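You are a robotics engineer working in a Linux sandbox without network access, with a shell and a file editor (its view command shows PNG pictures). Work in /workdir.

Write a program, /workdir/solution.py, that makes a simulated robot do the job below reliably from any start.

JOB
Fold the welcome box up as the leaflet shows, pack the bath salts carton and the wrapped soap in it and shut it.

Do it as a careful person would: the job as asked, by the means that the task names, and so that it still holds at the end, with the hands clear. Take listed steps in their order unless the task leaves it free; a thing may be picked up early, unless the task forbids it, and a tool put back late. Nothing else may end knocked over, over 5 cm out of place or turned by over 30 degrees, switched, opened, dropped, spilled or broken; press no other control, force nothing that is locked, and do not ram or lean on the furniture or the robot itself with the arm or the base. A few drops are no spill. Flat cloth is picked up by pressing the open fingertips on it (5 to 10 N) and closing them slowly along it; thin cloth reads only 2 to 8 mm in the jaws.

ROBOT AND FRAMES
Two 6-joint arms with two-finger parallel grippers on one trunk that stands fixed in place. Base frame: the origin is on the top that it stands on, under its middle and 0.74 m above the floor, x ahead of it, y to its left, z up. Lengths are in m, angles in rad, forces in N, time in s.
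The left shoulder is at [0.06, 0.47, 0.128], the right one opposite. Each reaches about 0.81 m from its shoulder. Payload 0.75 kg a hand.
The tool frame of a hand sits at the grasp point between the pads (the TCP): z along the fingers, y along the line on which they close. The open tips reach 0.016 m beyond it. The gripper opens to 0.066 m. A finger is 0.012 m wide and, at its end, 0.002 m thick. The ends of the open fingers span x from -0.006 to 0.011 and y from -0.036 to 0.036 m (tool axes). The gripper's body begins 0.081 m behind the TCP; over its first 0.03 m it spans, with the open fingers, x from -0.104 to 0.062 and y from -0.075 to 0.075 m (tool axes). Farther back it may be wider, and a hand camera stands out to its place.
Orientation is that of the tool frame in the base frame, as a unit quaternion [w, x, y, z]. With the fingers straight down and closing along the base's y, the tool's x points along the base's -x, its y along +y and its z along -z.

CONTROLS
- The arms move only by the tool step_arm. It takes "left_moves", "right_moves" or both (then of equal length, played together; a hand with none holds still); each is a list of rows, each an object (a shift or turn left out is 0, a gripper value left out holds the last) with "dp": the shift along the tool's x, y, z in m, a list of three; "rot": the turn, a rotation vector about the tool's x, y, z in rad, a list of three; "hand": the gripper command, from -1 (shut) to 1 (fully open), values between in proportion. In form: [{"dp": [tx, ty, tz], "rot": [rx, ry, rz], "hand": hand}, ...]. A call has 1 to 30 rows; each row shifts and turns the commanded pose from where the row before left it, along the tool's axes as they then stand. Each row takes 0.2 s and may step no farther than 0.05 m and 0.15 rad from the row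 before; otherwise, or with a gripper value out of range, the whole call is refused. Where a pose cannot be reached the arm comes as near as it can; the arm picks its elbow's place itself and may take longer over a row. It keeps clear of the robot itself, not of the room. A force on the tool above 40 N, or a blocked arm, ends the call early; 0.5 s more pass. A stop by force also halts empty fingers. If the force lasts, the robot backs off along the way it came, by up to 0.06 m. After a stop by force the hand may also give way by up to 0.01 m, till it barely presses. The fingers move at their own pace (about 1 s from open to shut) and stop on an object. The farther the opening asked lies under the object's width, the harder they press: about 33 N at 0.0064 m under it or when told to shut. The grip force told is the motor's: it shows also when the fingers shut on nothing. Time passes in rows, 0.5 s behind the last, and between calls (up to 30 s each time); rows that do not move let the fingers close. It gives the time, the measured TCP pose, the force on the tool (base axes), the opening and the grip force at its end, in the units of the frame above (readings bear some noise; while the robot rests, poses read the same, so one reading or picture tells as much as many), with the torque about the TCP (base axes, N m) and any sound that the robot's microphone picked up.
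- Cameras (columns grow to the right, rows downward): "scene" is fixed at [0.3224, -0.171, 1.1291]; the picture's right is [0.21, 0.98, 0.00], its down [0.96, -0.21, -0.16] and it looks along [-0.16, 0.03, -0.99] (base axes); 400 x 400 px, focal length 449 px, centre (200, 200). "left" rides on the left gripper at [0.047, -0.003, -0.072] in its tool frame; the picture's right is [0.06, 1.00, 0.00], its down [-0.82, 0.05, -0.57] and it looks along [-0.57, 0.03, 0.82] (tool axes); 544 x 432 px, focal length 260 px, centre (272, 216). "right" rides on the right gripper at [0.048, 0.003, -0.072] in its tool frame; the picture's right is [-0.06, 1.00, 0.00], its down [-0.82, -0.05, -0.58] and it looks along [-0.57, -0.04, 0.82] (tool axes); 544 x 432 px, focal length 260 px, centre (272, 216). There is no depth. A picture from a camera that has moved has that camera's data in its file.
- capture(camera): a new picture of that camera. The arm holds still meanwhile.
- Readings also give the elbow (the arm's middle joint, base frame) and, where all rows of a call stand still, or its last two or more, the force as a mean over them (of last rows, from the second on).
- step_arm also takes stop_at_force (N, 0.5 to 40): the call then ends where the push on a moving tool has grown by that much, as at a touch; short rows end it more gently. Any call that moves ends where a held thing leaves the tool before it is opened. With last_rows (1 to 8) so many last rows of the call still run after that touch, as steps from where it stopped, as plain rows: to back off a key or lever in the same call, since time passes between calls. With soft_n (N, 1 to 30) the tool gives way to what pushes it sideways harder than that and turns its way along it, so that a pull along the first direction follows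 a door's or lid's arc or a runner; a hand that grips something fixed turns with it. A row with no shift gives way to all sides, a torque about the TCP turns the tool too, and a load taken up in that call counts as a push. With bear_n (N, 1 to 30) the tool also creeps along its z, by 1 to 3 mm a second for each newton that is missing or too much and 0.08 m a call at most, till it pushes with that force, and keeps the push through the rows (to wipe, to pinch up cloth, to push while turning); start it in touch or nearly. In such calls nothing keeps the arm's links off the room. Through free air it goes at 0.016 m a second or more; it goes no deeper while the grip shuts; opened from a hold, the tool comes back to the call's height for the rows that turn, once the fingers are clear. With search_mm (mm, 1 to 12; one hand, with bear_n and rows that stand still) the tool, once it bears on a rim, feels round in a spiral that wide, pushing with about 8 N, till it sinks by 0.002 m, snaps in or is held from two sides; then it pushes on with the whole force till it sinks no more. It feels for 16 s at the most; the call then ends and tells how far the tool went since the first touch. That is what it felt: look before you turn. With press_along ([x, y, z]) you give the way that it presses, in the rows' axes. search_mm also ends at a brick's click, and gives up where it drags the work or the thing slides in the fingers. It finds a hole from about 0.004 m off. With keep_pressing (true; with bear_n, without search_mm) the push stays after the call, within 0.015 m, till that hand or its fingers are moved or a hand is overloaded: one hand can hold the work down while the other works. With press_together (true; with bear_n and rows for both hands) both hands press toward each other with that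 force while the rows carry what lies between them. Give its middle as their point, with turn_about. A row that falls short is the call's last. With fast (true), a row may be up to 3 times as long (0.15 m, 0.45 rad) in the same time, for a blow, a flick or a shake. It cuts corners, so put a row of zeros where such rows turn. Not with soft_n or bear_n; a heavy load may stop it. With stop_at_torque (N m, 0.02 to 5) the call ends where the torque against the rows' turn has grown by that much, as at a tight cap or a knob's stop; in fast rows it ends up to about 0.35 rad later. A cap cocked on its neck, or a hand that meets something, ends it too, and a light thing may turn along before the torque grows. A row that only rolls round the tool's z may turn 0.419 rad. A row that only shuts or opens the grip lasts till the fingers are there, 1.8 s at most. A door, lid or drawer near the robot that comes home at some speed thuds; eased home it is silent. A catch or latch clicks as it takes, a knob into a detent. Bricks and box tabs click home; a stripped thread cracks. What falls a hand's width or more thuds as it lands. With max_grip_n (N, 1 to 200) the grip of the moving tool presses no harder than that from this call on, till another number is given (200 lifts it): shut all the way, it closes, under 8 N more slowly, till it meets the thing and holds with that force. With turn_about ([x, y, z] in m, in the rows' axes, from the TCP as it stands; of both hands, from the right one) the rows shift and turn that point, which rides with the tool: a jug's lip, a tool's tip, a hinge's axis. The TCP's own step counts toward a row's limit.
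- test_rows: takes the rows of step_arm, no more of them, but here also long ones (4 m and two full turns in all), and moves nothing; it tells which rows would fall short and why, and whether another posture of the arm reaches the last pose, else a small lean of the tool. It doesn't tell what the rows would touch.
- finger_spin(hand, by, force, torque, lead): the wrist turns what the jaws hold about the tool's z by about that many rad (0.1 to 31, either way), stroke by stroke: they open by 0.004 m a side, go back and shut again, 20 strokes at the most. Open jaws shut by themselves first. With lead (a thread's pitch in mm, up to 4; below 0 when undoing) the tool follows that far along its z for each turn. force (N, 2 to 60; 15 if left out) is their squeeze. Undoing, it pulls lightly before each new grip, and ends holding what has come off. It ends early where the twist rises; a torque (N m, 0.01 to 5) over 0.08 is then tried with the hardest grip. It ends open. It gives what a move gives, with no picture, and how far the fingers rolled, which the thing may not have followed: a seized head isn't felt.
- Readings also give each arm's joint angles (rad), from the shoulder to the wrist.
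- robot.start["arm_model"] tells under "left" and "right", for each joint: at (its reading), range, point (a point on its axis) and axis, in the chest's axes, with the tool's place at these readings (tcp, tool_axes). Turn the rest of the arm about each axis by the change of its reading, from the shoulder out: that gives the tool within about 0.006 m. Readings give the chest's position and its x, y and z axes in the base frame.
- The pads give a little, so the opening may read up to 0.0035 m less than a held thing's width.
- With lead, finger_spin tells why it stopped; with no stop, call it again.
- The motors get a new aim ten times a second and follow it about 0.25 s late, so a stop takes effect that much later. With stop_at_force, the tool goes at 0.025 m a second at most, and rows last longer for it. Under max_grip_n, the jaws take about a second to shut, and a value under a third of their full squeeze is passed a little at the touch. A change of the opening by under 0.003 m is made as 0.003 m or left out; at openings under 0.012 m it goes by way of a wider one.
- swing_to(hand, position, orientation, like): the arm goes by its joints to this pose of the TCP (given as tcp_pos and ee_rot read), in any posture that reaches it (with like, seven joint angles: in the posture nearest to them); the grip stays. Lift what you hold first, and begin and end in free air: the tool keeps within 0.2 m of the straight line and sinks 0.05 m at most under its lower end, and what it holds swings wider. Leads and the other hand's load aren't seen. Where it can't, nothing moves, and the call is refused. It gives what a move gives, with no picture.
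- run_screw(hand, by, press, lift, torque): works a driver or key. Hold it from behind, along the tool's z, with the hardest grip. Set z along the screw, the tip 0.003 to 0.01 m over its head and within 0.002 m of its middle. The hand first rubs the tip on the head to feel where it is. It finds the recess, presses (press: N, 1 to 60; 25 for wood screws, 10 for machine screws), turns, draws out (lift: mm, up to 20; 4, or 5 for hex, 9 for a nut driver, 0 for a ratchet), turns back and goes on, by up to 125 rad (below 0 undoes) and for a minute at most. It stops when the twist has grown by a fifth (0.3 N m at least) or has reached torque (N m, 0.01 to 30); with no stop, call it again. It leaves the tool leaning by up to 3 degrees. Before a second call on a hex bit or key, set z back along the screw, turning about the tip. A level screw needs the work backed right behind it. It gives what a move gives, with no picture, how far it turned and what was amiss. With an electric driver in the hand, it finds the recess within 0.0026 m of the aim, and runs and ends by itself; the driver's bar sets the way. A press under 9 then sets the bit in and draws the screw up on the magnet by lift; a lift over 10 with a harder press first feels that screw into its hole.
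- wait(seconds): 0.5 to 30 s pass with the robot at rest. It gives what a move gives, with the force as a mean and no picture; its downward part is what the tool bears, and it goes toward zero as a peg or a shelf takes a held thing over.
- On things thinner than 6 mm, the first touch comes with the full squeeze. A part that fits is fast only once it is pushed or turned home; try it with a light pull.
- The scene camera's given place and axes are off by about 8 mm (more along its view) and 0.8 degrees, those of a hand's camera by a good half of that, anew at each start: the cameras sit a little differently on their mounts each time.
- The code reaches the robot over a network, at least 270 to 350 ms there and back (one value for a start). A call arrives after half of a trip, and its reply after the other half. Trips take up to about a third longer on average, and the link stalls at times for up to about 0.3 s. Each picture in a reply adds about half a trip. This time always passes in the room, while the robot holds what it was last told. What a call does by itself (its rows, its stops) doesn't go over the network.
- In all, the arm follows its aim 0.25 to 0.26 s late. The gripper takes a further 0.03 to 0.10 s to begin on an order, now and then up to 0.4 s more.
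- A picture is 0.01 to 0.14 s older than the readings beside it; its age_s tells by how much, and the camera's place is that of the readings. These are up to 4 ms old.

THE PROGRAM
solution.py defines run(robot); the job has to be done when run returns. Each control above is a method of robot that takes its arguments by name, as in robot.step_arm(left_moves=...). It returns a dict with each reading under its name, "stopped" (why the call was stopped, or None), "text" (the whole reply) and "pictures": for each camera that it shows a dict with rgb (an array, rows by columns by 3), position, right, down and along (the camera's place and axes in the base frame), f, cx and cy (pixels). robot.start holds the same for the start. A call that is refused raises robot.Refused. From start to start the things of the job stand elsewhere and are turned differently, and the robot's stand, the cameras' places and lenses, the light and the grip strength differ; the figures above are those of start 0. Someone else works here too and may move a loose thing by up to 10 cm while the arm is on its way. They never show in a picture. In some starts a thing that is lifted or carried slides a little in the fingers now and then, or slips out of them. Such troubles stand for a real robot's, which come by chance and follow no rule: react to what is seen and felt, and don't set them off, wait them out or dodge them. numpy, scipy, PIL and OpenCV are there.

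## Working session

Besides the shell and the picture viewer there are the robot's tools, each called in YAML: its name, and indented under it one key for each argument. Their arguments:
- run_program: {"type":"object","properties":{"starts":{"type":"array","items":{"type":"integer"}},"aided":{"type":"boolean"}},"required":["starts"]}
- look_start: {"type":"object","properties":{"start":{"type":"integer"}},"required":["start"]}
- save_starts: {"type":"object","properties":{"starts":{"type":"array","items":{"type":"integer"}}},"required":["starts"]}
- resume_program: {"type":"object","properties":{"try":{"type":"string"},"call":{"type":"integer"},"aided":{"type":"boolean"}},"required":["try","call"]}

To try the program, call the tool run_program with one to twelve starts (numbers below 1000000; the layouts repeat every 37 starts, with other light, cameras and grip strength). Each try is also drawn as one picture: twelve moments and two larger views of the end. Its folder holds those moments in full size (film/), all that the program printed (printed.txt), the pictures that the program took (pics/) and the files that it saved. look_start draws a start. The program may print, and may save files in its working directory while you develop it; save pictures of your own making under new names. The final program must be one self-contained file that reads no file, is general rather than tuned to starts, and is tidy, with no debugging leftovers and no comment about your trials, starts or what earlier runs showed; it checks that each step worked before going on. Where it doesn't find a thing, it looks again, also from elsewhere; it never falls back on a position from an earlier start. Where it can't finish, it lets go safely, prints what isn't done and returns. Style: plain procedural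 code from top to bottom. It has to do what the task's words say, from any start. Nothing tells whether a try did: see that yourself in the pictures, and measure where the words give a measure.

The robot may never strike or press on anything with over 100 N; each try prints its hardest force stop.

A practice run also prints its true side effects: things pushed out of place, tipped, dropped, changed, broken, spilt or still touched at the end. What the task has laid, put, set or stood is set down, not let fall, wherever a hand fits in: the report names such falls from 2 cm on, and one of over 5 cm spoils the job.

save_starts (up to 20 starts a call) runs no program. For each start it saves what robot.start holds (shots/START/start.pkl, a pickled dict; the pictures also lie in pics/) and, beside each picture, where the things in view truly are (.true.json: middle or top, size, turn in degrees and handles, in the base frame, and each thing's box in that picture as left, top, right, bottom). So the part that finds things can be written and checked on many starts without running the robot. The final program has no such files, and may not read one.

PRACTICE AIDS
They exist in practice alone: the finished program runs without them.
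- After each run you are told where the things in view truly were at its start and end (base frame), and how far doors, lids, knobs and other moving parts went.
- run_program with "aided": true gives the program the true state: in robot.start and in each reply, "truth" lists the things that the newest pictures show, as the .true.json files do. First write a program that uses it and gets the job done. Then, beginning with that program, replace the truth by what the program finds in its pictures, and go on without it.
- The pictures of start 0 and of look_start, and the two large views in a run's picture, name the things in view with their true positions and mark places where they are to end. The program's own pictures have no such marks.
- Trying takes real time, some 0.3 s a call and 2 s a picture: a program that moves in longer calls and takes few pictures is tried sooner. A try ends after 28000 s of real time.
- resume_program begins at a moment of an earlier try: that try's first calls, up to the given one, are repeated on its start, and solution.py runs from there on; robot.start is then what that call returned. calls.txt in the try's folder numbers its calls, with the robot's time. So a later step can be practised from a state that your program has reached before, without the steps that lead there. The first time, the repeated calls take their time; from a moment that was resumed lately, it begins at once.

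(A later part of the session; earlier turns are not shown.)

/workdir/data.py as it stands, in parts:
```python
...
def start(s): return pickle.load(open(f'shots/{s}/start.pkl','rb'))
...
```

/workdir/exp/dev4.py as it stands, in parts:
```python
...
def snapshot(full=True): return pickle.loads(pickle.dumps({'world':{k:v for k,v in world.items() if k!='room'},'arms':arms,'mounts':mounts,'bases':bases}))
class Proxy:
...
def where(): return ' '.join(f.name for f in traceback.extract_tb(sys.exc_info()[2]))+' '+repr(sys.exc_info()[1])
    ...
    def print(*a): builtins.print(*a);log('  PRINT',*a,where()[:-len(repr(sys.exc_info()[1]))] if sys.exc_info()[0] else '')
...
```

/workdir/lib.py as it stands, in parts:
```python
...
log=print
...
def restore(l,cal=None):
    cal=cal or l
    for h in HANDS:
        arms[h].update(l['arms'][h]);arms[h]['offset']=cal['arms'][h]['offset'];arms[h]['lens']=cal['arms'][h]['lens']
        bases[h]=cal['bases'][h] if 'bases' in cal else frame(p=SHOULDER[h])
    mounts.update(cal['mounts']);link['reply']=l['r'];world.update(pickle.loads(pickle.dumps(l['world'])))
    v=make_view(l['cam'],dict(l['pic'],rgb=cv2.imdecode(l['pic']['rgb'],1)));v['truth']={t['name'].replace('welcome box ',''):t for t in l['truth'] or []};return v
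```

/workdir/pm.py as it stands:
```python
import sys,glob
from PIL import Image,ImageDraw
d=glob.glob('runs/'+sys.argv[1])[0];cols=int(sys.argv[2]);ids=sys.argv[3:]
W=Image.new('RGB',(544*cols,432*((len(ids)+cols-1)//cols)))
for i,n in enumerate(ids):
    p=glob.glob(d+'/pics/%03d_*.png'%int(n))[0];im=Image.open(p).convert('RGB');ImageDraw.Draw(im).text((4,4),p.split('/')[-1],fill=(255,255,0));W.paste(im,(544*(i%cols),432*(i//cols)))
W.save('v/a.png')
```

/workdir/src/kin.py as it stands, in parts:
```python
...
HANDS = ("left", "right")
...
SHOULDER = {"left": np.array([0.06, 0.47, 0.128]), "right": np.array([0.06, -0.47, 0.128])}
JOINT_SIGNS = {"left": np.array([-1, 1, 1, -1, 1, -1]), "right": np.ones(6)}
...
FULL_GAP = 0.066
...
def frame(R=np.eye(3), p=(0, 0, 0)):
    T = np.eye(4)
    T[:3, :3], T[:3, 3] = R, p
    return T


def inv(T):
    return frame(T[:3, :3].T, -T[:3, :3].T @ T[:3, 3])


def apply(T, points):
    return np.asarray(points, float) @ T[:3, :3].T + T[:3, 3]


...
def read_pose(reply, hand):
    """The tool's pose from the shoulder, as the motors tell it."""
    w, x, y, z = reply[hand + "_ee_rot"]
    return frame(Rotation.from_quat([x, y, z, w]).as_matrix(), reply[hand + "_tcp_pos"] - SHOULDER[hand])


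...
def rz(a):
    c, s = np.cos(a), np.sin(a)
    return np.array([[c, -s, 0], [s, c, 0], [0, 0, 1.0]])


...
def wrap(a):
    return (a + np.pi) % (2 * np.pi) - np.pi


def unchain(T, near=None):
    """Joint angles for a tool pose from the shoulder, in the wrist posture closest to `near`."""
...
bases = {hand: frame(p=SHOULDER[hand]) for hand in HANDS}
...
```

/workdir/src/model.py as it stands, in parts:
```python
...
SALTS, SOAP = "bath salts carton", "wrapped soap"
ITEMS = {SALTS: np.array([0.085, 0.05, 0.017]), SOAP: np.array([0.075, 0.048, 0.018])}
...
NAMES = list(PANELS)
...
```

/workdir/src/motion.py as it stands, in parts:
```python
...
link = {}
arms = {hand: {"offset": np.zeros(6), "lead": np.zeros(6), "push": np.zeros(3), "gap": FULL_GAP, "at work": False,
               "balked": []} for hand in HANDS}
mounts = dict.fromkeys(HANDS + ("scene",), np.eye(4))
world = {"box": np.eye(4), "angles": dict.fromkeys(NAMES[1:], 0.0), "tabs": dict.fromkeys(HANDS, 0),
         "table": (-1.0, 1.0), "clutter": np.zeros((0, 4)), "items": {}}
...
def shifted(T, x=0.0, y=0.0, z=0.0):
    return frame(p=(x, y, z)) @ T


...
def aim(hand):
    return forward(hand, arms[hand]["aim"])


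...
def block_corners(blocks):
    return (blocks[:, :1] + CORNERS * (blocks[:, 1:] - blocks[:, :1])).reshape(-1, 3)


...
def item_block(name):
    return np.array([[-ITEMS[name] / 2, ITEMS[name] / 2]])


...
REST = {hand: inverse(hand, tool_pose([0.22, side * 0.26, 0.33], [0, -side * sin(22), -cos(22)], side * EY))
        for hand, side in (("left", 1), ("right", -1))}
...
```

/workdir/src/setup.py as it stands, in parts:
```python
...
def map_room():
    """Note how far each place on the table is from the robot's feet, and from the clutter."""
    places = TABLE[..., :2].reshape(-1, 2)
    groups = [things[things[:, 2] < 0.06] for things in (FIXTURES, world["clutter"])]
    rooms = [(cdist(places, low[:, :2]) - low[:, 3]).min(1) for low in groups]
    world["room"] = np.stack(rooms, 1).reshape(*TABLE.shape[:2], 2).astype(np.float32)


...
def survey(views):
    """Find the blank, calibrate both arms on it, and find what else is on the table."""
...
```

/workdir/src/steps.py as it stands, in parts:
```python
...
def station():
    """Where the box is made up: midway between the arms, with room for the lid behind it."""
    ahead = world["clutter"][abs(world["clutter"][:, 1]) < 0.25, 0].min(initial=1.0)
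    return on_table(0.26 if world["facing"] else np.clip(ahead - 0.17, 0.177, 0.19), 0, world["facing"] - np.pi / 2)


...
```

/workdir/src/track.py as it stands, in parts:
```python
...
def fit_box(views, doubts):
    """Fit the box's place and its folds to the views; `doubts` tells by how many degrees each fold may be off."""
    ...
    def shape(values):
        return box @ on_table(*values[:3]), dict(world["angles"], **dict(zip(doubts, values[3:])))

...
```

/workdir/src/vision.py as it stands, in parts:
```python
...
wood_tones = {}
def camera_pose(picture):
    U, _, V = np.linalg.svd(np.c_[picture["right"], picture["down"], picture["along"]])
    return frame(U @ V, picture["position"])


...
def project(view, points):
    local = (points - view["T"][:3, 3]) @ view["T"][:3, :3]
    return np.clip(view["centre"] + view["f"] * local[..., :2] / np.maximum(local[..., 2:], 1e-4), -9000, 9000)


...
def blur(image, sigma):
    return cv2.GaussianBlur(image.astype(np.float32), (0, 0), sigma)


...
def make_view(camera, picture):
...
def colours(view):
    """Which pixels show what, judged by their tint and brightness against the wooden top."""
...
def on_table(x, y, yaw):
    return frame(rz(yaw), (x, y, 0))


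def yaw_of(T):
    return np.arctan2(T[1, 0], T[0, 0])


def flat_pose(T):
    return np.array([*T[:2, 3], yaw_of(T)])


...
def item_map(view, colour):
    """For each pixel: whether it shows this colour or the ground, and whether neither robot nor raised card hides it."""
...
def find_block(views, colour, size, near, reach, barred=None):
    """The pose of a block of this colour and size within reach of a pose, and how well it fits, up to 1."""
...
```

View /workdir/v/a.png

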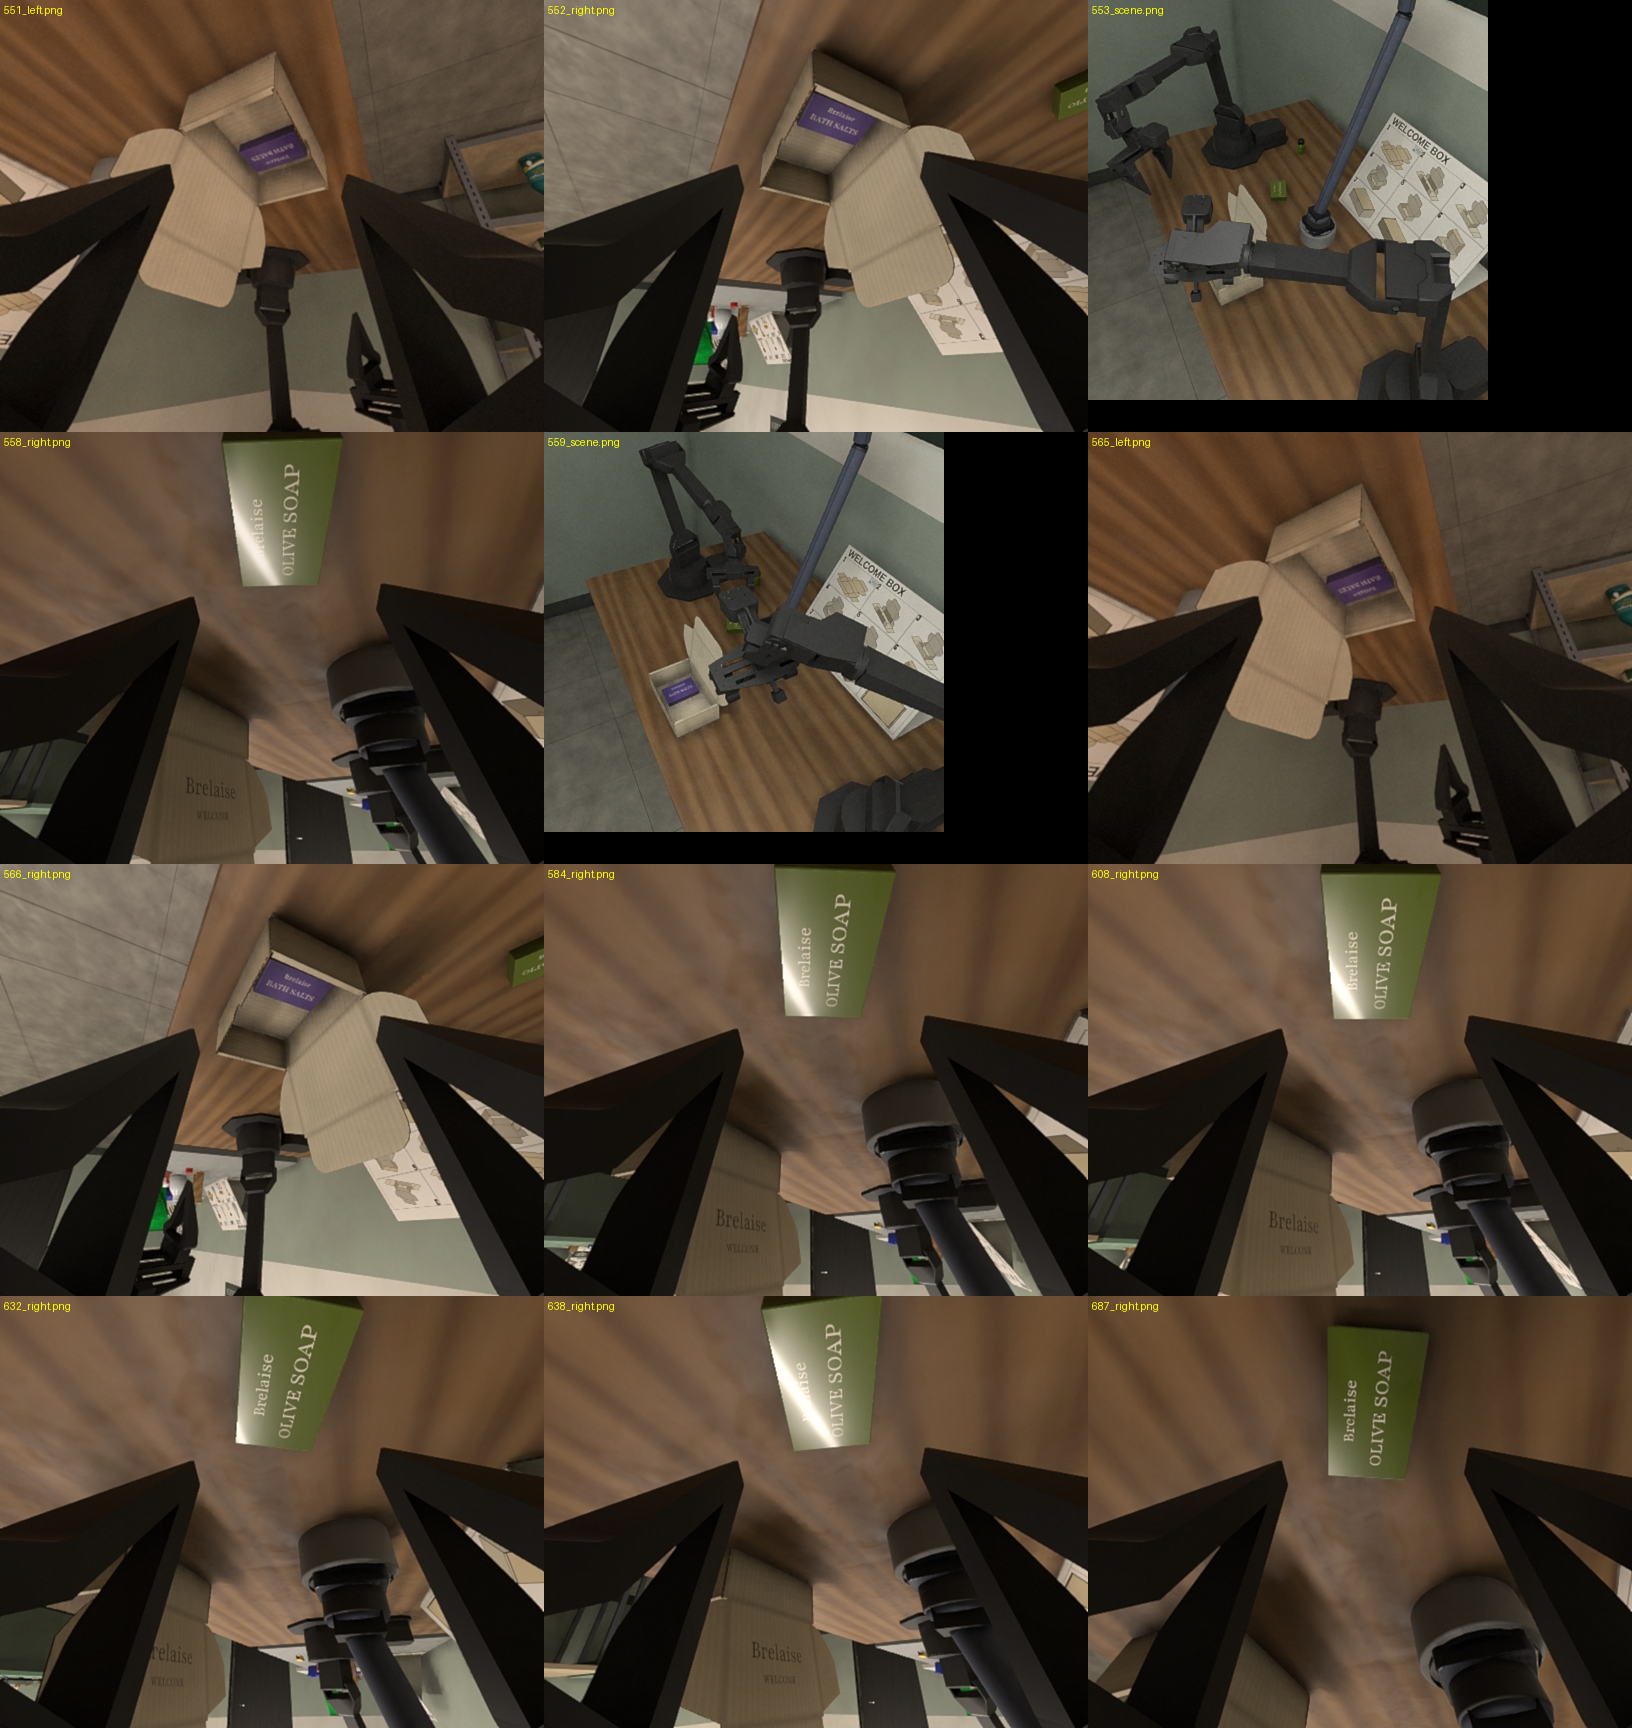

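```bash
cd /workdir; python3 pm.py 089_start306 3 622 634 636 656 671 672 678 694 696 723 732 769
```

```text
(no output)
```

View /workdir/v/a.png

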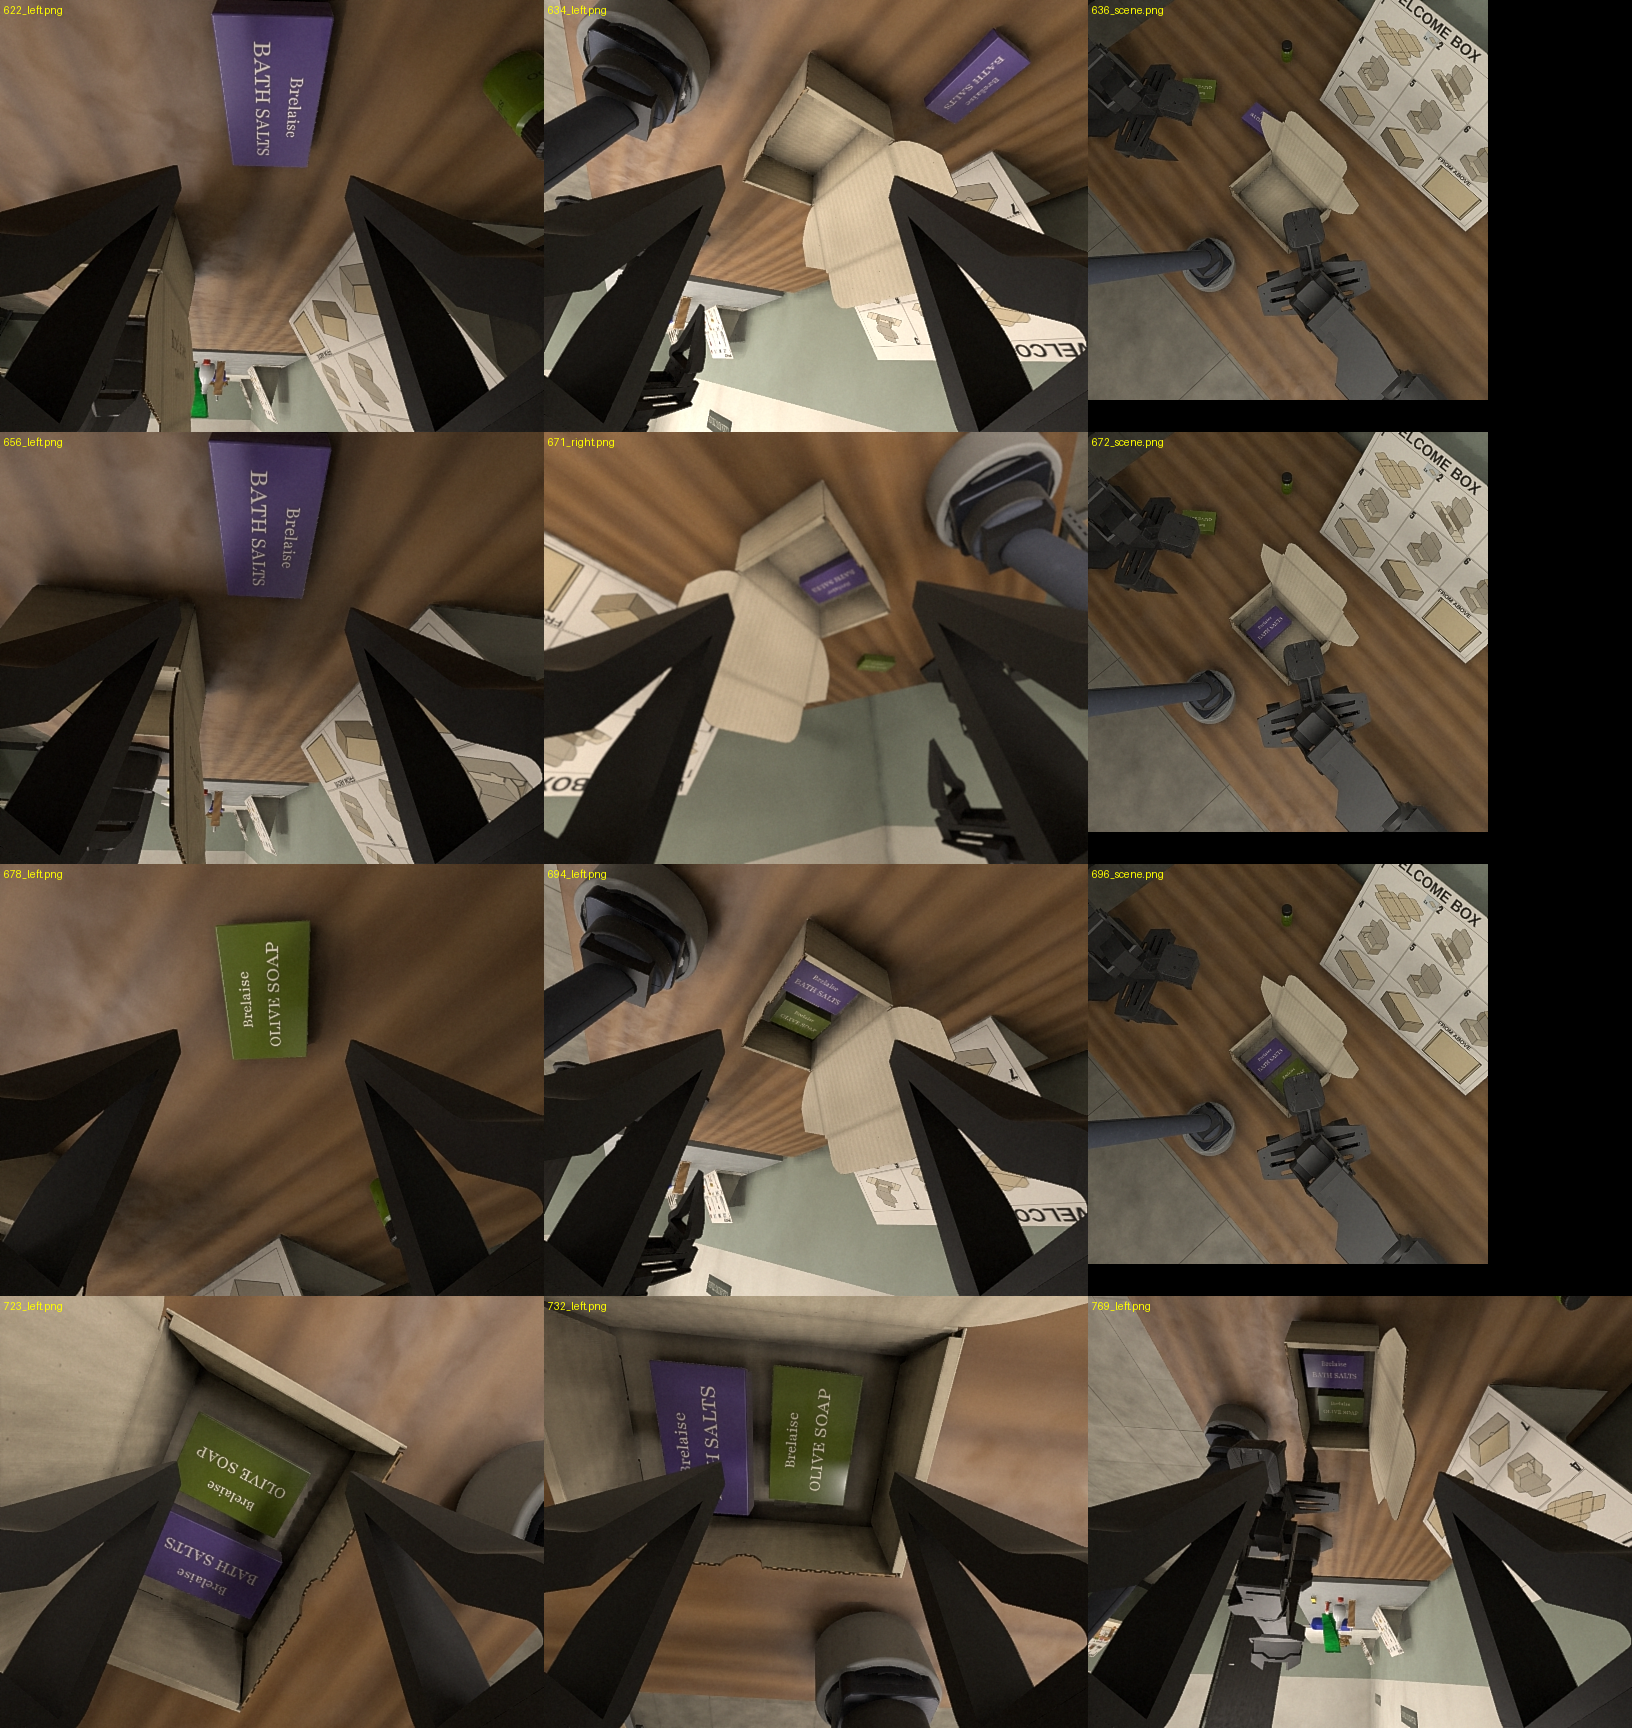

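```bash
cd /workdir; cat ti1.py it.py lib.py data.py; cat dry.py; ls runs | cut -c1-3 | uniq -c | tail -25; du -sh runs; nproc; free -g
```

```text
exec(open('lib.py').read())
run=sys.argv[1];L=pickle.load(open(glob.glob('runs/'+run+'*')[0]+'/log.pkl','rb'));P=[]
for l in L:
    if l['kind']=='pic': P.append(l)
    if l['kind']=='step' and len(P)>2:
        wood_tones.update(l['wood']);V=[restore(p) for p in P[-3:]];s=l['tag'][:12];T={}
        for v in V: T.update(v['truth'])
        for n in ITEMS:
            if n in T:
                t=l['OFF']@frame(rz(np.radians(T[n]['yaw'])),[*T[n]['centre'][:2],ITEMS[n][2]/2]);seen,fit=find_block(V,n,ITEMS[n],t,0.14);E=inv(t)@seen;s+=' | %.2f (%.0f,%.0f,%.0f)'%(fit,*E[:2,3]*1000,np.degrees(yaw_of(E)))
        print(s)
exec(open('lib.py').read())
# it.py RUNGLOB: truth vs believed item places at each picture during pack/set-aside steps
for d in sorted(glob.glob('runs/'+sys.argv[1]+'*')):
    L=pickle.load(open(d+'/log.pkl','rb'));last=None;k=0
    for l in L:
        if l['kind']=='step': OFF=l['OFF']
        if l['kind']!='pic': continue
        k+=1
        if 'packed' not in l['tag']: continue
        name=l['tag'][:-7];t=[t for t in l['truth'] if t['name']==name];w=l['world']['items'].get(name)
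        print(d[5:],k-1,l['n'],l['cam'],name[:4],'true',(apply(OFF,t[0]['centre'])[:2]*1e3).round() if t else None,round(t[0]['yaw']) if t else '','bel',None if w is None else (flat_pose(w)*[1e3,1e3,57.3]).round())
from data import *
import time,sys
for f in ['src/kin.py','src/model.py','src/motion.py','src/vision.py','src/track.py','src/setup.py','src/steps.py','exp/dev4.py']:
    try: exec(compile(open(f).read(),f,'exec'))
    except FileNotFoundError: pass
log=print
def pics(run): return [l for l in pickle.load(open(glob.glob('runs/'+run)[0]+'/log.pkl','rb')) if l['kind']=='pic']
def restore(l,cal=None):
    cal=cal or l
    for h in HANDS:
        arms[h].update(l['arms'][h]);arms[h]['offset']=cal['arms'][h]['offset'];arms[h]['lens']=cal['arms'][h]['lens']
        bases[h]=cal['bases'][h] if 'bases' in cal else frame(p=SHOULDER[h])
    mounts.update(cal['mounts']);link['reply']=l['r'];world.update(pickle.loads(pickle.dumps(l['world'])))
    v=make_view(l['cam'],dict(l['pic'],rgb=cv2.imdecode(l['pic']['rgb'],1)));v['truth']={t['name'].replace('welcome box ',''):t for t in l['truth'] or []};return v
import pickle,json,glob,numpy as np,cv2
def start(s): return pickle.load(open(f'shots/{s}/start.pkl','rb'))
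def truth(s):
    T={}
    for f in glob.glob(f'shots/{s}/pics/*.true.json'):
        for t in json.load(open(f))['things']: T[t['name']]=t
    return T
def sheet(ims,cols,name='v/a.png'):
    ims=list(ims)
    while len(ims)%cols: ims.append(ims[0]*0)
    cv2.imwrite(name,np.vstack([np.hstack(ims[r:r+cols]) for r in range(0,len(ims),cols)])[...,::-1])
exec(open('lib.py').read())
import traceback
class Refused(Exception): pass
class Fake:
    Refused=Refused
    def __init__(s): s.t=0
    def reply(s):
        r={'stopped':None,'text':''}
        for h in HANDS:
            q=arms[h]['aim'];T=forward(h,q);x,y,z,w=Rotation.from_matrix(T[:3,:3]).as_quat()
            m=min((q-JOINT_RANGE[:,0]).min(),(JOINT_RANGE[:,1]-q).min())
            if m<0: OUT.append('LIMIT%s'%h[0])
            r.update({h+'_tcp_pos':T[:3,3],h+'_ee_rot':[w,x,y,z],h+'_joint angles':np.insert(q*JOINT_SIGNS[h],2,0),h+'_contact_force':-arms[h]['push'],h+'_finger_gap':0.006 if arms[h]['gap']==0.0025 else max(arms[h]['gap'],0.0015),h+'_grasp_force':15})
        return r
    def step_arm(s,**k):
        s.t+=0.9+0.2*len(list(k.values())[0]);r=s.reply()
        if any(arms[h]['gap']==0.0045 for h in HANDS): r['text']='click'
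        return r
    def swing_to(s,**k): s.t+=2.5;return s.reply()
    def wait(s,seconds): s.t+=seconds;return s.reply()
def layout(s,rng=None):
    T=truth(s);b=T['welcome box'];A=b['yaw']<0
    for h in HANDS: arms[h].update({'aim':REST[h].copy(),'sent':chain(REST[h]),'gap':FULL_GAP,'at work':False,'push':np.zeros(3)});arms[h].pop('holds',None)
    world.clear();world.update(angles=dict.fromkeys(NAMES[1:],0.),tabs=dict.fromkeys(HANDS,0),items={},box=on_table(*b['centre'][:2],np.radians(b['yaw'])),facing=0. if A else np.pi)
    world['edge']=EDGE[s];world['table']=sorted([world['edge'],world['edge']+2*np.cos(world['facing'])])
    l=T.get('leaflet',{'centre':[-0.18,0.1],'yaw':90});L=on_table(*l['centre'][:2],np.radians(l['yaw']+90))@frame(p=(-0.094,0,0))
    face = leaflet_points(np.linspace(-1, 1, 21), np.linspace(0, 1, 12));back = leaflet_points((-1, 1), np.linspace(0, 2, 12)) * [1, 1, 0]
    sh=[t for k,t in T.items() if 'sham' in k];c=sh[0]['centre'] if sh else ((0.42,0.28) if A else (-0.12,-0.33))
    world['clutter']=np.r_[balls(apply(L,np.r_[face,back]),0.008),[(*c[:2],0.008,0.022),(*c[:2],0.043,0.022)]]
    for n in ITEMS: world['items'][n]=frame(rz(np.radians(T[n]['yaw'])),[*T[n]['centre'][:2],ITEMS[n][2]/2])
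    map_room();link['robot']=Fake();link['reply']=link['robot'].reply()
try: EDGE=pickle.load(open('edges.pkl','rb'))
except FileNotFoundError:
    EDGE={}
    for s in range(37):
        st=start(s);link['reply']=st;wood_tones.clear()
        for h in HANDS: take_up_pose(h)
        try: EDGE[s]=find_table_edge([make_view('scene',st['pictures']['scene'])],0. if truth(s)['welcome box']['yaw']<0 else np.pi)
        except Trouble: EDGE[s]=None
    pickle.dump(EDGE,open('edges.pkl','wb'));print(EDGE)
OUT=[]
take_view=lambda c:None;agreement=lambda *a:1;fit_box=lambda *a:None;find_block=lambda v,c,s,near,*a:(near,1)
_ap=approach
def approach(hand,options,states,gap,*a,**k):
    e=plan(hand,options,states,gap,*a,**k)[0]
    if e<-0.2: OUT.append('%s%.2f'%(hand[0],e))
    if e==-np.inf: D['fail']=(hand,options,states,gap,snapshot())
    return _ap(hand,options,states,gap,*a,**k)
def why(hand,options,states,gap,box=None,things=None):
    box=world['box'] if box is None else box;things=surroundings(hand) if things is None else things;R=[]
    for i,(cost,poses,lab) in enumerate(options):
        for Q,room in joint_paths(hand,box@np.array(poses)):
            if room<-0.3: continue
            far=np.array([[9,9,9.]]);c=np.array([(clearance(hand,q,gap,things,far,True),clearance(hand,q,gap,balls(far),box_points(box@states[min(k,len(states)-1)][0],states[min(k,len(states)-1)][1]),True)) for k,q in enumerate(Q)])
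            R.append((min(room/0.2,c.min()/0.015),'opt %d room %.2f things %.0f@%d card %.0f@%d'%(i,room,c[:,0].min()*1e3,c[:,0].argmin(),c[:,1].min()*1e3,c[:,1].argmin()),Q.min(0).round(1),Q.max(0).round(1)))
    for r in sorted(R,key=lambda r:-r[0])[:4]: print('   ',*r[1:])
SN={'raise_front':'RF','fold_back':'FB','carry':'C','square_front':'SF','fold_front_ear':'fe','fold_back_ear':'be','fold_side':'S','pack':'P','fold_wing':'w','fold_tuck':'T','squeeze_wing':'q','shut_lid':'L'}
def go(s,stop=None,verbose=False,prep=None):
    layout(s);OUT.clear();tries=Counter();t=time.time()
    if prep: prep()
    try:
        while step:=next_step(tries):
            name,folds,action,*a=step;tries[name]+=1;n=SN.get(action.__name__,action.__name__)
            if n==stop: break
            OUT.append(n);B=world['box'];I=dict(world['items'])
            if tries[name]>7: raise Trouble('loop')
            action(*a)
            for h in HANDS: let_go(h)
            if B is not world['box']: OUT[-1]+='(%.0f,%.0f,%.0f)'%(*world['box'][:2,3]*100,np.degrees(yaw_of(world['box'])))
            for k in I:
                if I[k] is not world['items'][k] and n!='P': OUT[-1]+='[%s %.0f,%.0f]'%(k[0],*world['items'][k][:2,3]*100)
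            look(folds)
    except Trouble as e:
        OUT.append('FAIL '+' '.join(f.name for f in traceback.extract_tb(sys.exc_info()[2])[1:])+': '+str(e))
        if verbose and 'fail' in D: why(*D.pop('fail')[:4])
    print(s,' '.join(OUT),'| %.0fs cpu %.0f'%(link['robot'].t,time.time()-t),flush=True)
if __name__=='__main__':
    for s in sys.argv[2:]: go(int(s),sys.argv[1],True)
      1 065
      1 066
      8 067
     12 068
     12 069
      1 070
     12 071
      1 072
      1 073
     12 074
      1 075
      1 076
      1 077
      1 078
     12 079
      1 080
     10 081
     12 082
     12 083
      1 084
      1 085
      1 086
      1 087
     12 088
     12 089
18G	runs
2
               total        used        free      shared  buff/cache   available
Mem:               3           0           3           0           0           3
Swap:              0           0           0
```

```bash
cd /workdir; cat runs/089_start308/pics/558_right.json; echo; cat src/track.py | sed -n 1,109p; cat > off2.py <<'E'
# offline state from an unaided run's saved pictures
exec(open('lib.py').read())
import os
from PIL import Image
def load_pic(p):
    j=json.load(open(p[:-4]+'.json'));j={k:(np.array(v) if isinstance(v,list) else v) for k,v in j.items()};j['rgb']=np.array(Image.open(p).convert('RGB'));return j
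def pose_hand(h,pic):
    T=camera_pose(pic)@inv(arms[h]['lens']);q=unchain(shifted(T,*-SHOULDER[h]),arms[h].get('hint',REST[h]));x,y,z,w=Rotation.from_matrix(T[:3,:3]).as_quat()
    link['reply'].update({h+'_tcp_pos':T[:3,3],h+'_ee_rot':[w,x,y,z],h+'_joint angles':np.insert(q*JOINT_SIGNS[h],2,0),h+'_finger_gap':FULL_GAP});arms[h]['aim']=q+arms[h]['offset']
def views_at(d,*ns):
    ps=[glob.glob(d+'/pics/%03d_*.png'%n)[0] for n in ns];cs=[p.split('_')[-1][:-4] for p in ps];P=[load_pic(p) for p in ps]
    for c,p in zip(cs,P):
        if c in HANDS: pose_hand(c,p)
    return [make_view(c,p) for c,p in zip(cs,P)]
def setup(run):
    global take_view,travel
    d=glob.glob('runs/'+run)[0];f='v/'+os.path.basename(d)+'.pkl';link['reply']={}
    if not os.path.exists(f):
        s=start(int(d.split('start')[1]))
        for h in HANDS: arms[h]['lens']=inv(shifted(read_pose(s,h),*SHOULDER[h]))@camera_pose(s['pictures'][h]);pose_hand(h,s['pictures'][h])
        ns=iter(sorted(int(os.path.basename(p).split('_')[0]) for p in glob.glob(d+'/pics/*.png'))[3:])
        _tv,_tr=take_view,travel
        def take_view(c):
            v=views_at(d,next(ns))[0];assert v['camera']==c;return v
        def travel(h,q,gap=0): arms[h]['hint']=q;arms[h]['aim']=q
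        survey(views_at(d,next(ns),next(ns),next(ns)));take_view,travel=_tv,_tr
        pickle.dump(dict(snapshot(),wood=wood_tones,r=link['reply']),open(f,'wb'))
    S=pickle.load(open(f,'rb'));world.update(S['world']);mounts.update(S['mounts']);bases.update(S['bases']);wood_tones.update(S['wood']);link['reply']=S['r']
    for h in HANDS: arms[h].update(S['arms'][h]);arms[h].pop('hint',None)
    map_room();return d
if __name__=='__main__':
    setup(sys.argv[1]);print(flat_pose(world['box']),{k:flat_pose(v) for k,v in world['items'].items()})
E
```

```text
{"position": [-0.0129, -0.2736, 0.1422], "right": [-0.9156, 0.4021, 0.0029], "down": [0.2294, 0.5166, 0.8249], "along": [0.3302, 0.756, -0.5652], "f": 260.4, "cx": 272.0, "cy": 216.0, "age_s": 0.046}


# ---------------------------------------------------------------- following the box as it is folded

def make_sheet():
    """Which panel lies at each millimetre of the flat blank."""
    sheet = np.full((600, 600), -1, np.int16)
    for k, panel in enumerate(PANELS.values()):
        cv2.fillPoly(sheet, [np.round(panel["outline"] * 1000 + 300).astype(np.int32)], k)
    return sheet


SHEET = make_sheet()
MARKS = {key: values[::2] for key, values in EDGES.items()}


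def in_sight(eye, points, frames):
    """Which points no panel hides."""
    ends = (points - frames[:, None, :3, 3]) @ frames[:, :3, :3]
    rays = (eye - frames[:, None, :3, 3]) @ frames[:, :3, :3] - ends
    part = (CARD / 2 - ends[..., 2]) / (rays[..., 2] + 1e-12)
    x, y = ((1000 * (ends[..., k] + part * rays[..., k]) + 300.5).clip(0, 599).astype(int) for k in (0, 1))
    return ~((SHEET[y, x] == np.arange(len(frames))[:, None]) & (part > 0.001) & (part < 1)).any(0)


def edge_map(view, width):
    """For each pixel: the direction and strength of the edge there, whether it shows wood, and whether it counts."""
    if ("edges", width) not in view:
        gx, gy = slopes(np.log(blur(view["rgb"], 0.8) + 20))
        power = (gx * gx + gy * gy).mean(2)
        field = np.dstack([(gx * gx - gy * gy).mean(2), 2 * (gx * gy).mean(2)]) / (blur(power, 2) + 0.02 ** 2)[..., None]
        sigma = np.hypot(0.7, width * view["f"] / np.linalg.norm(view["T"][:3, 3] - world["box"][:3, 3]))
        field = blur(field * view["clear"][..., None], sigma) * np.hypot(1, sigma) / 2
        field /= np.maximum(np.linalg.norm(field, axis=2, keepdims=True), 1)
        wood = cv2.erode(colours(view)["wood"].astype(np.float32), np.ones((3, 3)))
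        view["edges", width] = np.dstack([field, blur(wood, sigma), view["clear"]]).astype(np.float32)
    return view["edges", width]


def evidence(views, box, angles, width):
    """For each mark on the box's edges: how much the views show of it, and how much they should."""
    frames = box @ np.array(list(panel_frames(angles).values()))
    own = frames[MARKS["panel"], :3]
    points = np.einsum("nij,nj->ni", own[..., :3], MARKS["place"]) + own[..., 3]
    along = np.einsum("nij,nj->ni", own[..., :3], MARKS["along"])
    within = points + 0.006 * np.cross(own[..., 2], along)
    shown, due = 0, 0
    for view in views:
        pixels, ahead, inner = project(view, np.array([points, points + 0.001 * along, within]))
        (a, b, _, clear), (_, _, wood, _) = sample(edge_map(view, width), np.array([pixels, inner])).transpose(0, 2, 1)
        u, v = (ahead - pixels).T
        length = np.hypot(u, v) + 1e-9
        weight = np.minimum(length, 0.8) * clear * in_sight(view["T"][:3, 3], points, frames) * (1 - 0.6 * MARKS["creased"])
        shown = shown + weight * (a * (v * v - u * u) - 2 * b * u * v) / length ** 2 - 0.4 * wood
        due = due + weight
    return shown, due


def agreement(views, width=0.0007):
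    shown, due = evidence(views, world["box"], world["angles"], width)
    return shown.sum() / (due.sum() + 10)


def fit_box(views, doubts):
    """Fit the box's place and its folds to the views; `doubts` tells by how many degrees each fold may be off."""
    box, guess = world["box"], np.array([0, 0, 0] + [world["angles"][name] for name in doubts])
    spread = np.array([0.012, 0.012, 0.09] + list(doubts.values()))
    grain = np.array([0.0015, 0.0015, 0.011] + [1.2 if name in ("back", "lid") else 2.5 for name in doubts])
    moves = [(step, doubt / size) for step, doubt, size in zip(np.diag(grain), spread, grain)]
    moves += [(grain * ([0, way, 1] + [0] * len(doubts)), 4) for way in (1, -1)]
    linked = [({"back": 2, "lid": -2.8}, 6), ({"lid": 2, "tuck": -4}, 6)]
    for side in "+-":
        linked.append(({"outer" + side: 2, "rim" + side: 2.2, "inner" + side: 1.6}, doubts.get("outer" + side, 0) / 4))
    linked = [(np.array([0, 0, 0] + [steps.get(name, 0) for name in doubts]), reach) for steps, reach in linked]
    moves = [(step, reach) for step, reach in linked if reach > 10] + moves + linked[:2]

    def shape(values):
        return box @ on_table(*values[:3]), dict(world["angles"], **dict(zip(doubts, values[3:])))

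    def score(values, width):
        if not (-45 < values.min() and values.max() < 140):
            return -np.inf
        shown, due = evidence(views, *shape(values), width)
        return (shown - 0.15 * due).sum() - np.log1p((2 * (values - guess) / spread) ** 2).sum()

    values = guess
    for width, stride, most in ((0.003, 2, 30), (0.0015, 1, 60), (0.0007, 0.5, 3), (0.0007, 0.2, 2)):
        for step, reach in moves:
            count = min(round(reach / stride), most)
            values = max((values + k * stride * step for k in range(-count, count + 1)), key=lambda v: score(v, width))
    values[3:][(guess[3:] == 0) & (abs(values[3:]) < 10)] = 0
    world["box"], world["angles"] = shape(values)


def seek_box(views):
    """Find the box, folded as it was, farther from where it was."""
    points = box_points(np.eye(4), world["angles"])[::9]

    def score(poses):
        places = apply(world["box"], placed(poses, points))
        free = (inland(places) > 0) & (from_map(world["room"], places)[..., 1] > 0)
        return ((share(views[-1:], "anything", places) - 2 * share(views[-1:], "wood", places)) * free).mean(1)

    def edge_score(poses):
        return [evidence(views, world["box"] @ on_table(*pose), world["angles"], 0.003)[0].sum() for pose in poses]

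    found = [search(score, (0, 0, turn), (0.15, 0.15, 0), (0.015, 0.015, 1), 2)[0] for turn in np.arange(-0.9, 0.91, 0.06)]
    found = [search(edge_score, pose, (0.021, 0.021, 0), (0.007, 0.007, 1), 1) for pose in found]
    world["box"] = world["box"] @ on_table(*max(found, key=lambda pair: pair[1])[0])
```

save_starts:
  starts: [297,298,306,308]

```text
shots/297: start.pkl, pics/000_scene.true.json, pics/000_right.true.json, pics/000_left.true.json
shots/298: start.pkl, pics/000_scene.true.json, pics/000_right.true.json, pics/000_left.true.json
shots/306: start.pkl, pics/000_scene.true.json, pics/000_right.true.json, pics/000_left.true.json
shots/308: start.pkl, pics/000_scene.true.json, pics/000_right.true.json, pics/000_left.true.json
```

```bash
cd /workdir; export OMP_NUM_THREADS=1 OPENBLAS_NUM_THREADS=1; echo 297 298 306 308 | xargs -n1 -P2 sh -c 'python3 off2.py 089_start$0 2>&1 | tail -3'; md5sum solution.py old/solution_088.py
```

```text
[ 0.058 -0.203 -1.001] {'bath salts carton': array([ 0.199,  0.106, -0.881]), 'wrapped soap': array([0.362, 0.081, 0.117])}
[ 0.111 -0.148 -1.918] {'bath salts carton': array([ 0.1  ,  0.137, -1.381]), 'wrapped soap': array([ 0.411,  0.096, -0.646])}
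[ 0.16  -0.123 -2.231] {'bath salts carton': array([ 0.202,  0.096, -1.498]), 'wrapped soap': array([ 0.303,  0.102, -0.823])}
[0.216 0.036 1.709] {'bath salts carton': array([ 0.117, -0.311, -0.529]), 'wrapped soap': array([ 0.019, -0.174,  1.146])}
a9a53745d52a56eb091d3c213d8924f8  solution.py
a9a53745d52a56eb091d3c213d8924f8  old/solution_088.py
```

```bash
cd /workdir; export OMP_NUM_THREADS=1 OPENBLAS_NUM_THREADS=1; cat > iv.py <<'E'
__name__='x';exec(open('off2.py').read())
def tray_at(d,*ns):
    world['box']=station();world['angles']=dict(dict.fromkeys(NAMES[1:],90.),lid=-12,tuck=0,**{'wing+':0,'wing-':0});world['tabs']=dict.fromkeys(HANDS,2)
    V=views_at(d,*ns)
    for _ in range(2): fit_box(V,{'lid':30})
    return V
def draw(v,name,poses):
    m=item_map(v,name);a=v['rgb'].copy();b=np.dstack([(m[...,0]<-0.3)*200,np.clip(m[...,0],0,1)*220,(m[...,1]<0.5)*160]).astype(np.uint8)
    for im in (a,b):
        for P,c in zip(poses,((255,255,0),(0,255,255))):
            px=project(v,apply(P,block_corners(item_block(name))))[[1,3,7,5]];cv2.polylines(im,[px.round().astype(np.int32)],True,c,1)
    o=np.zeros((600,400,3),np.uint8);x=72 if a.shape[1]>400 else 0;o[:300]=a[:300,x:x+400];o[300:]=b[:300,x:x+400];return o
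if len(sys.argv)>1: exec(sys.argv[1])
E
python3 iv.py "
d=setup('089_start308');V=tray_at(d,551,552,553);print(agreement(V));I=[]
st=world['items'][SOAP]
for n in (558,584,608,632,638,664,687):
    V=views_at(d,n,n+1);P,f=find_block(V,SOAP,ITEMS[SOAP],st,0.03);print(n,flat_pose(P),round(f,2),round(find_block(V[:1],SOAP,ITEMS[SOAP],st,0.03)[1],2))
    if n==558: I.append(draw(V[0],SOAP,[P,st]))
d=setup('089_start306');V=tray_at(d,694,695,696);print(agreement(V));st=world['box']@frame(rz(np.pi/2),(*SEATS[SOAP],0.009));P,f=find_block(V,SOAP,ITEMS[SOAP],st,0.14);print(flat_pose(inv(st)@P),f,find_block(V,SOAP,ITEMS[SOAP],st,0.0)[1])
I+=[draw(v,SOAP,[P,st]) for v in V];sheet(I,4)
"
```

```text
0.5798768733767621
558 [ 0.018 -0.204  1.146] 0.29 0.2
584 [ 0.018 -0.204  1.116] 0.32 0.25
608 [ 0.02  -0.204  1.116] 0.28 0.22
632 [ 0.019 -0.205  1.116] 0.42 0.45
638 [ 0.019 -0.205  1.116] 0.22 -0.0
664 [ 0.02  -0.204  1.146] 0.29 0.2
687 [ 0.019 -0.204  1.116] 0.62 0.8
0.5687110262569113
[ 0.016 -0.014  1.527] 0.32613912 0.31127143
```

View /workdir/v/a.png

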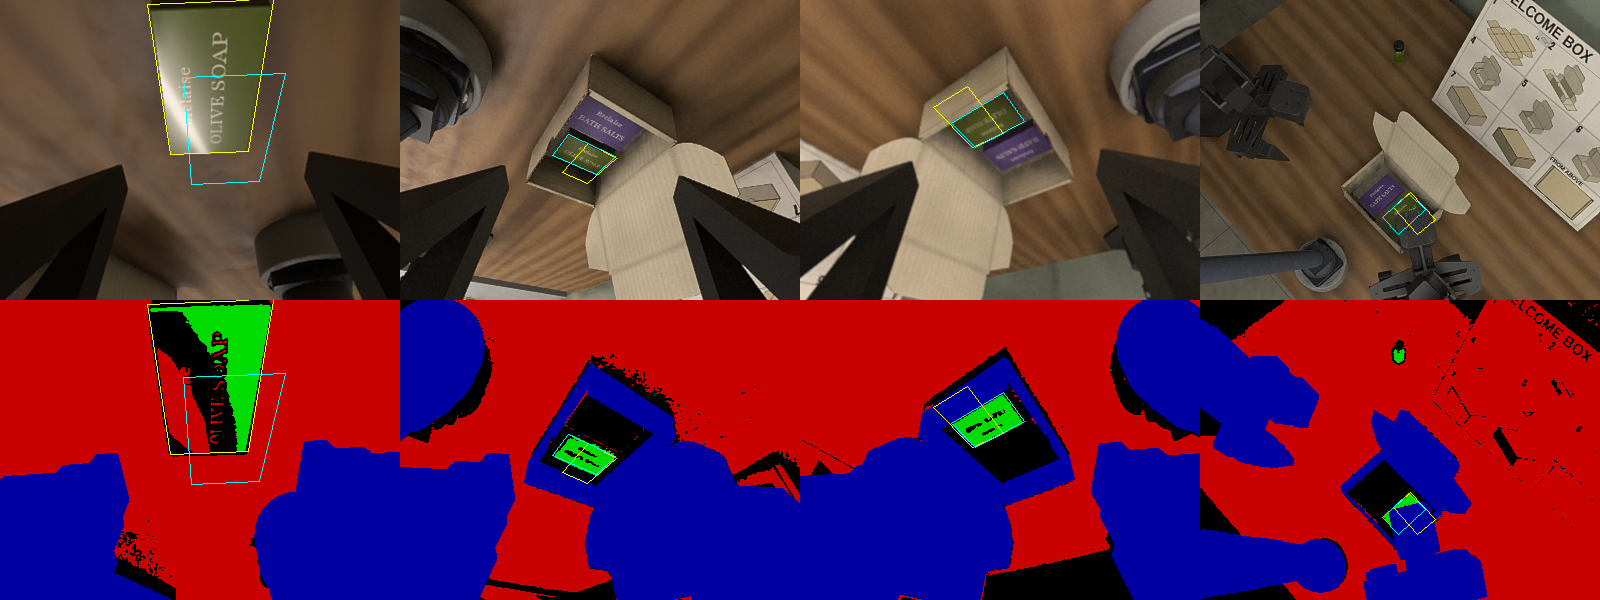

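```bash
cd /workdir; export OMP_NUM_THREADS=1 OPENBLAS_NUM_THREADS=1; cat > ie.py <<'E'
exec(open('lib.py').read())
_im=item_map
def tone(view):
    r, g, b = np.log(blur(view["rgb"], 0.7) + 2).transpose(2, 0, 1)
    return (np.dstack([r - g, g - b, g]) - wood_tones[view["camera"]]).transpose(2, 0, 1)
def var(k):
    def f(view,colour):
        key=('m',k,colour)
        if key in view: return view[key]
        m=_im(view,colour);c=colours(view);clear=m[...,1];red,yellow,light=tone(view);col=c[colour]
        if k==1: m[...,0]=np.where((col==0)&(light<0.2)&(light>-1.2),-clear,m[...,0])
        if k==2: m[...,0]=(col-np.maximum(np.maximum(c['wood'],c['card']),0.5*(1-col)))*clear
        if k==3:
            sh=(red>-0.3)&(abs(yellow+0.1)<0.3)&(light<0.5)&(col==0);oc=c[SALTS if colour==SOAP else SOAP]
            m[...,0]=(col-np.max([c['wood'],c['card'],sh,oc],0))*clear
        view[key]=m.astype(np.float32);return view[key]
    return f
R=[]
for d in sys.argv[2:]:
    L=pickle.load(open(d+'/log.pkl','rb'));G=[];OFF=None
    for i,l in enumerate(L):
        if l['kind']=='step': OFF=l['OFF'];wood_tones.update(l['wood'])
        if l['kind']!='pic' or OFF is None: continue
        G.append(l)
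        if l['cam']!='scene': continue
        g,G=G,[]
        if not any(t in l['tag'] for t in ('packed','front wall','wing','tuck','found')): continue
        V=[restore(p) for p in g];T={}
        if len(g)==3:
            nx=next((x for x in L[i:] if x['kind']=='step'),None)
            if nx is None: continue
            world.update(box=nx['world']['box'],angles=nx['world']['angles'])
        for v in V: T.update(v['truth'])
        for n in ITEMS:
            if n not in T: continue
            t=OFF@frame(rz(np.radians(T[n]['yaw'])),[*T[n]['centre'][:2],ITEMS[n][2]/2]);w=world['items'].get(n)
            close=len(g)==2 and w is not None and np.linalg.norm(aim(g[0]['cam'])[:2,3]-w[:2,3])<0.03
            if len(g)==2 and not close: continue
            inb=world['angles']['back']>50 and (abs((inv(world['box'])@t)[:2,3])<[0.08,0.055]).all()
            row=[d[5:],l['n'],n[0],'close' if close else 'box' if inb else 'table']
            for k in range(4):
                item_map=var(k);near=w if close else t@on_table(0.005,-0.004,0.1)
                P,f=find_block(V,n,ITEMS[n],near,0.03 if close else 0.14);E=inv(t)@P;row.append((f,np.linalg.norm(E[:2,3])*1e3,abs(np.degrees(wrap(2*yaw_of(E))/2))))
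            R.append(row)
pickle.dump(R,open(sys.argv[1],'wb'))
E
cat > ie2.py <<'E'
import pickle,numpy as np
R=pickle.load(open('v/e1.pkl','rb'))+pickle.load(open('v/e2.pkl','rb'))
for cat in ('close','box','table'):
    r=[x for x in R if x[3]==cat]
    for k in range(len(r[0])-4):
        a=np.array([x[4+k] for x in r]);bad=(a[:,1]>16)|(a[:,2]>20)
        print(cat,k,len(a),'good fit pct',np.percentile(a[~bad,0],[0,2,10,50]).round(2),'err',np.percentile(a[~bad,1],[50,95]).round(1),np.percentile(a[~bad,2],[50,95]).round(1),'bad',bad.sum(),np.sort(a[bad,0])[::-1][:8].round(2))
E
time (python3 ie.py v/e1.pkl runs/082_* runs/079_start* & python3 ie.py v/e2.pkl runs/083_* runs/071_* ; wait) 2>&1 | tail -5; python3 ie2.py
```

```text
Traceback (most recent call last):
  File "/workdir/ie.py", line 20, in <module>
    L=pickle.load(open(d+'/log.pkl','rb'));G=[];OFF=None
                  ~~~~^^^^^^^^^^^^^^^^^^^
FileNotFoundError: [Errno 2] No such file or directory: 'runs/082_start225/log.pkl'
real	2m59.293s
user	2m54.529s
sys	0m2.516s
Traceback (most recent call last):
  File "/workdir/ie2.py", line 2, in <module>
    R=pickle.load(open('v/e1.pkl','rb'))+pickle.load(open('v/e2.pkl','rb'))
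                  ~~~~^^^^^^^^^^^^^^^^^
FileNotFoundError: [Errno 2] No such file or directory: 'v/e1.pkl'
```

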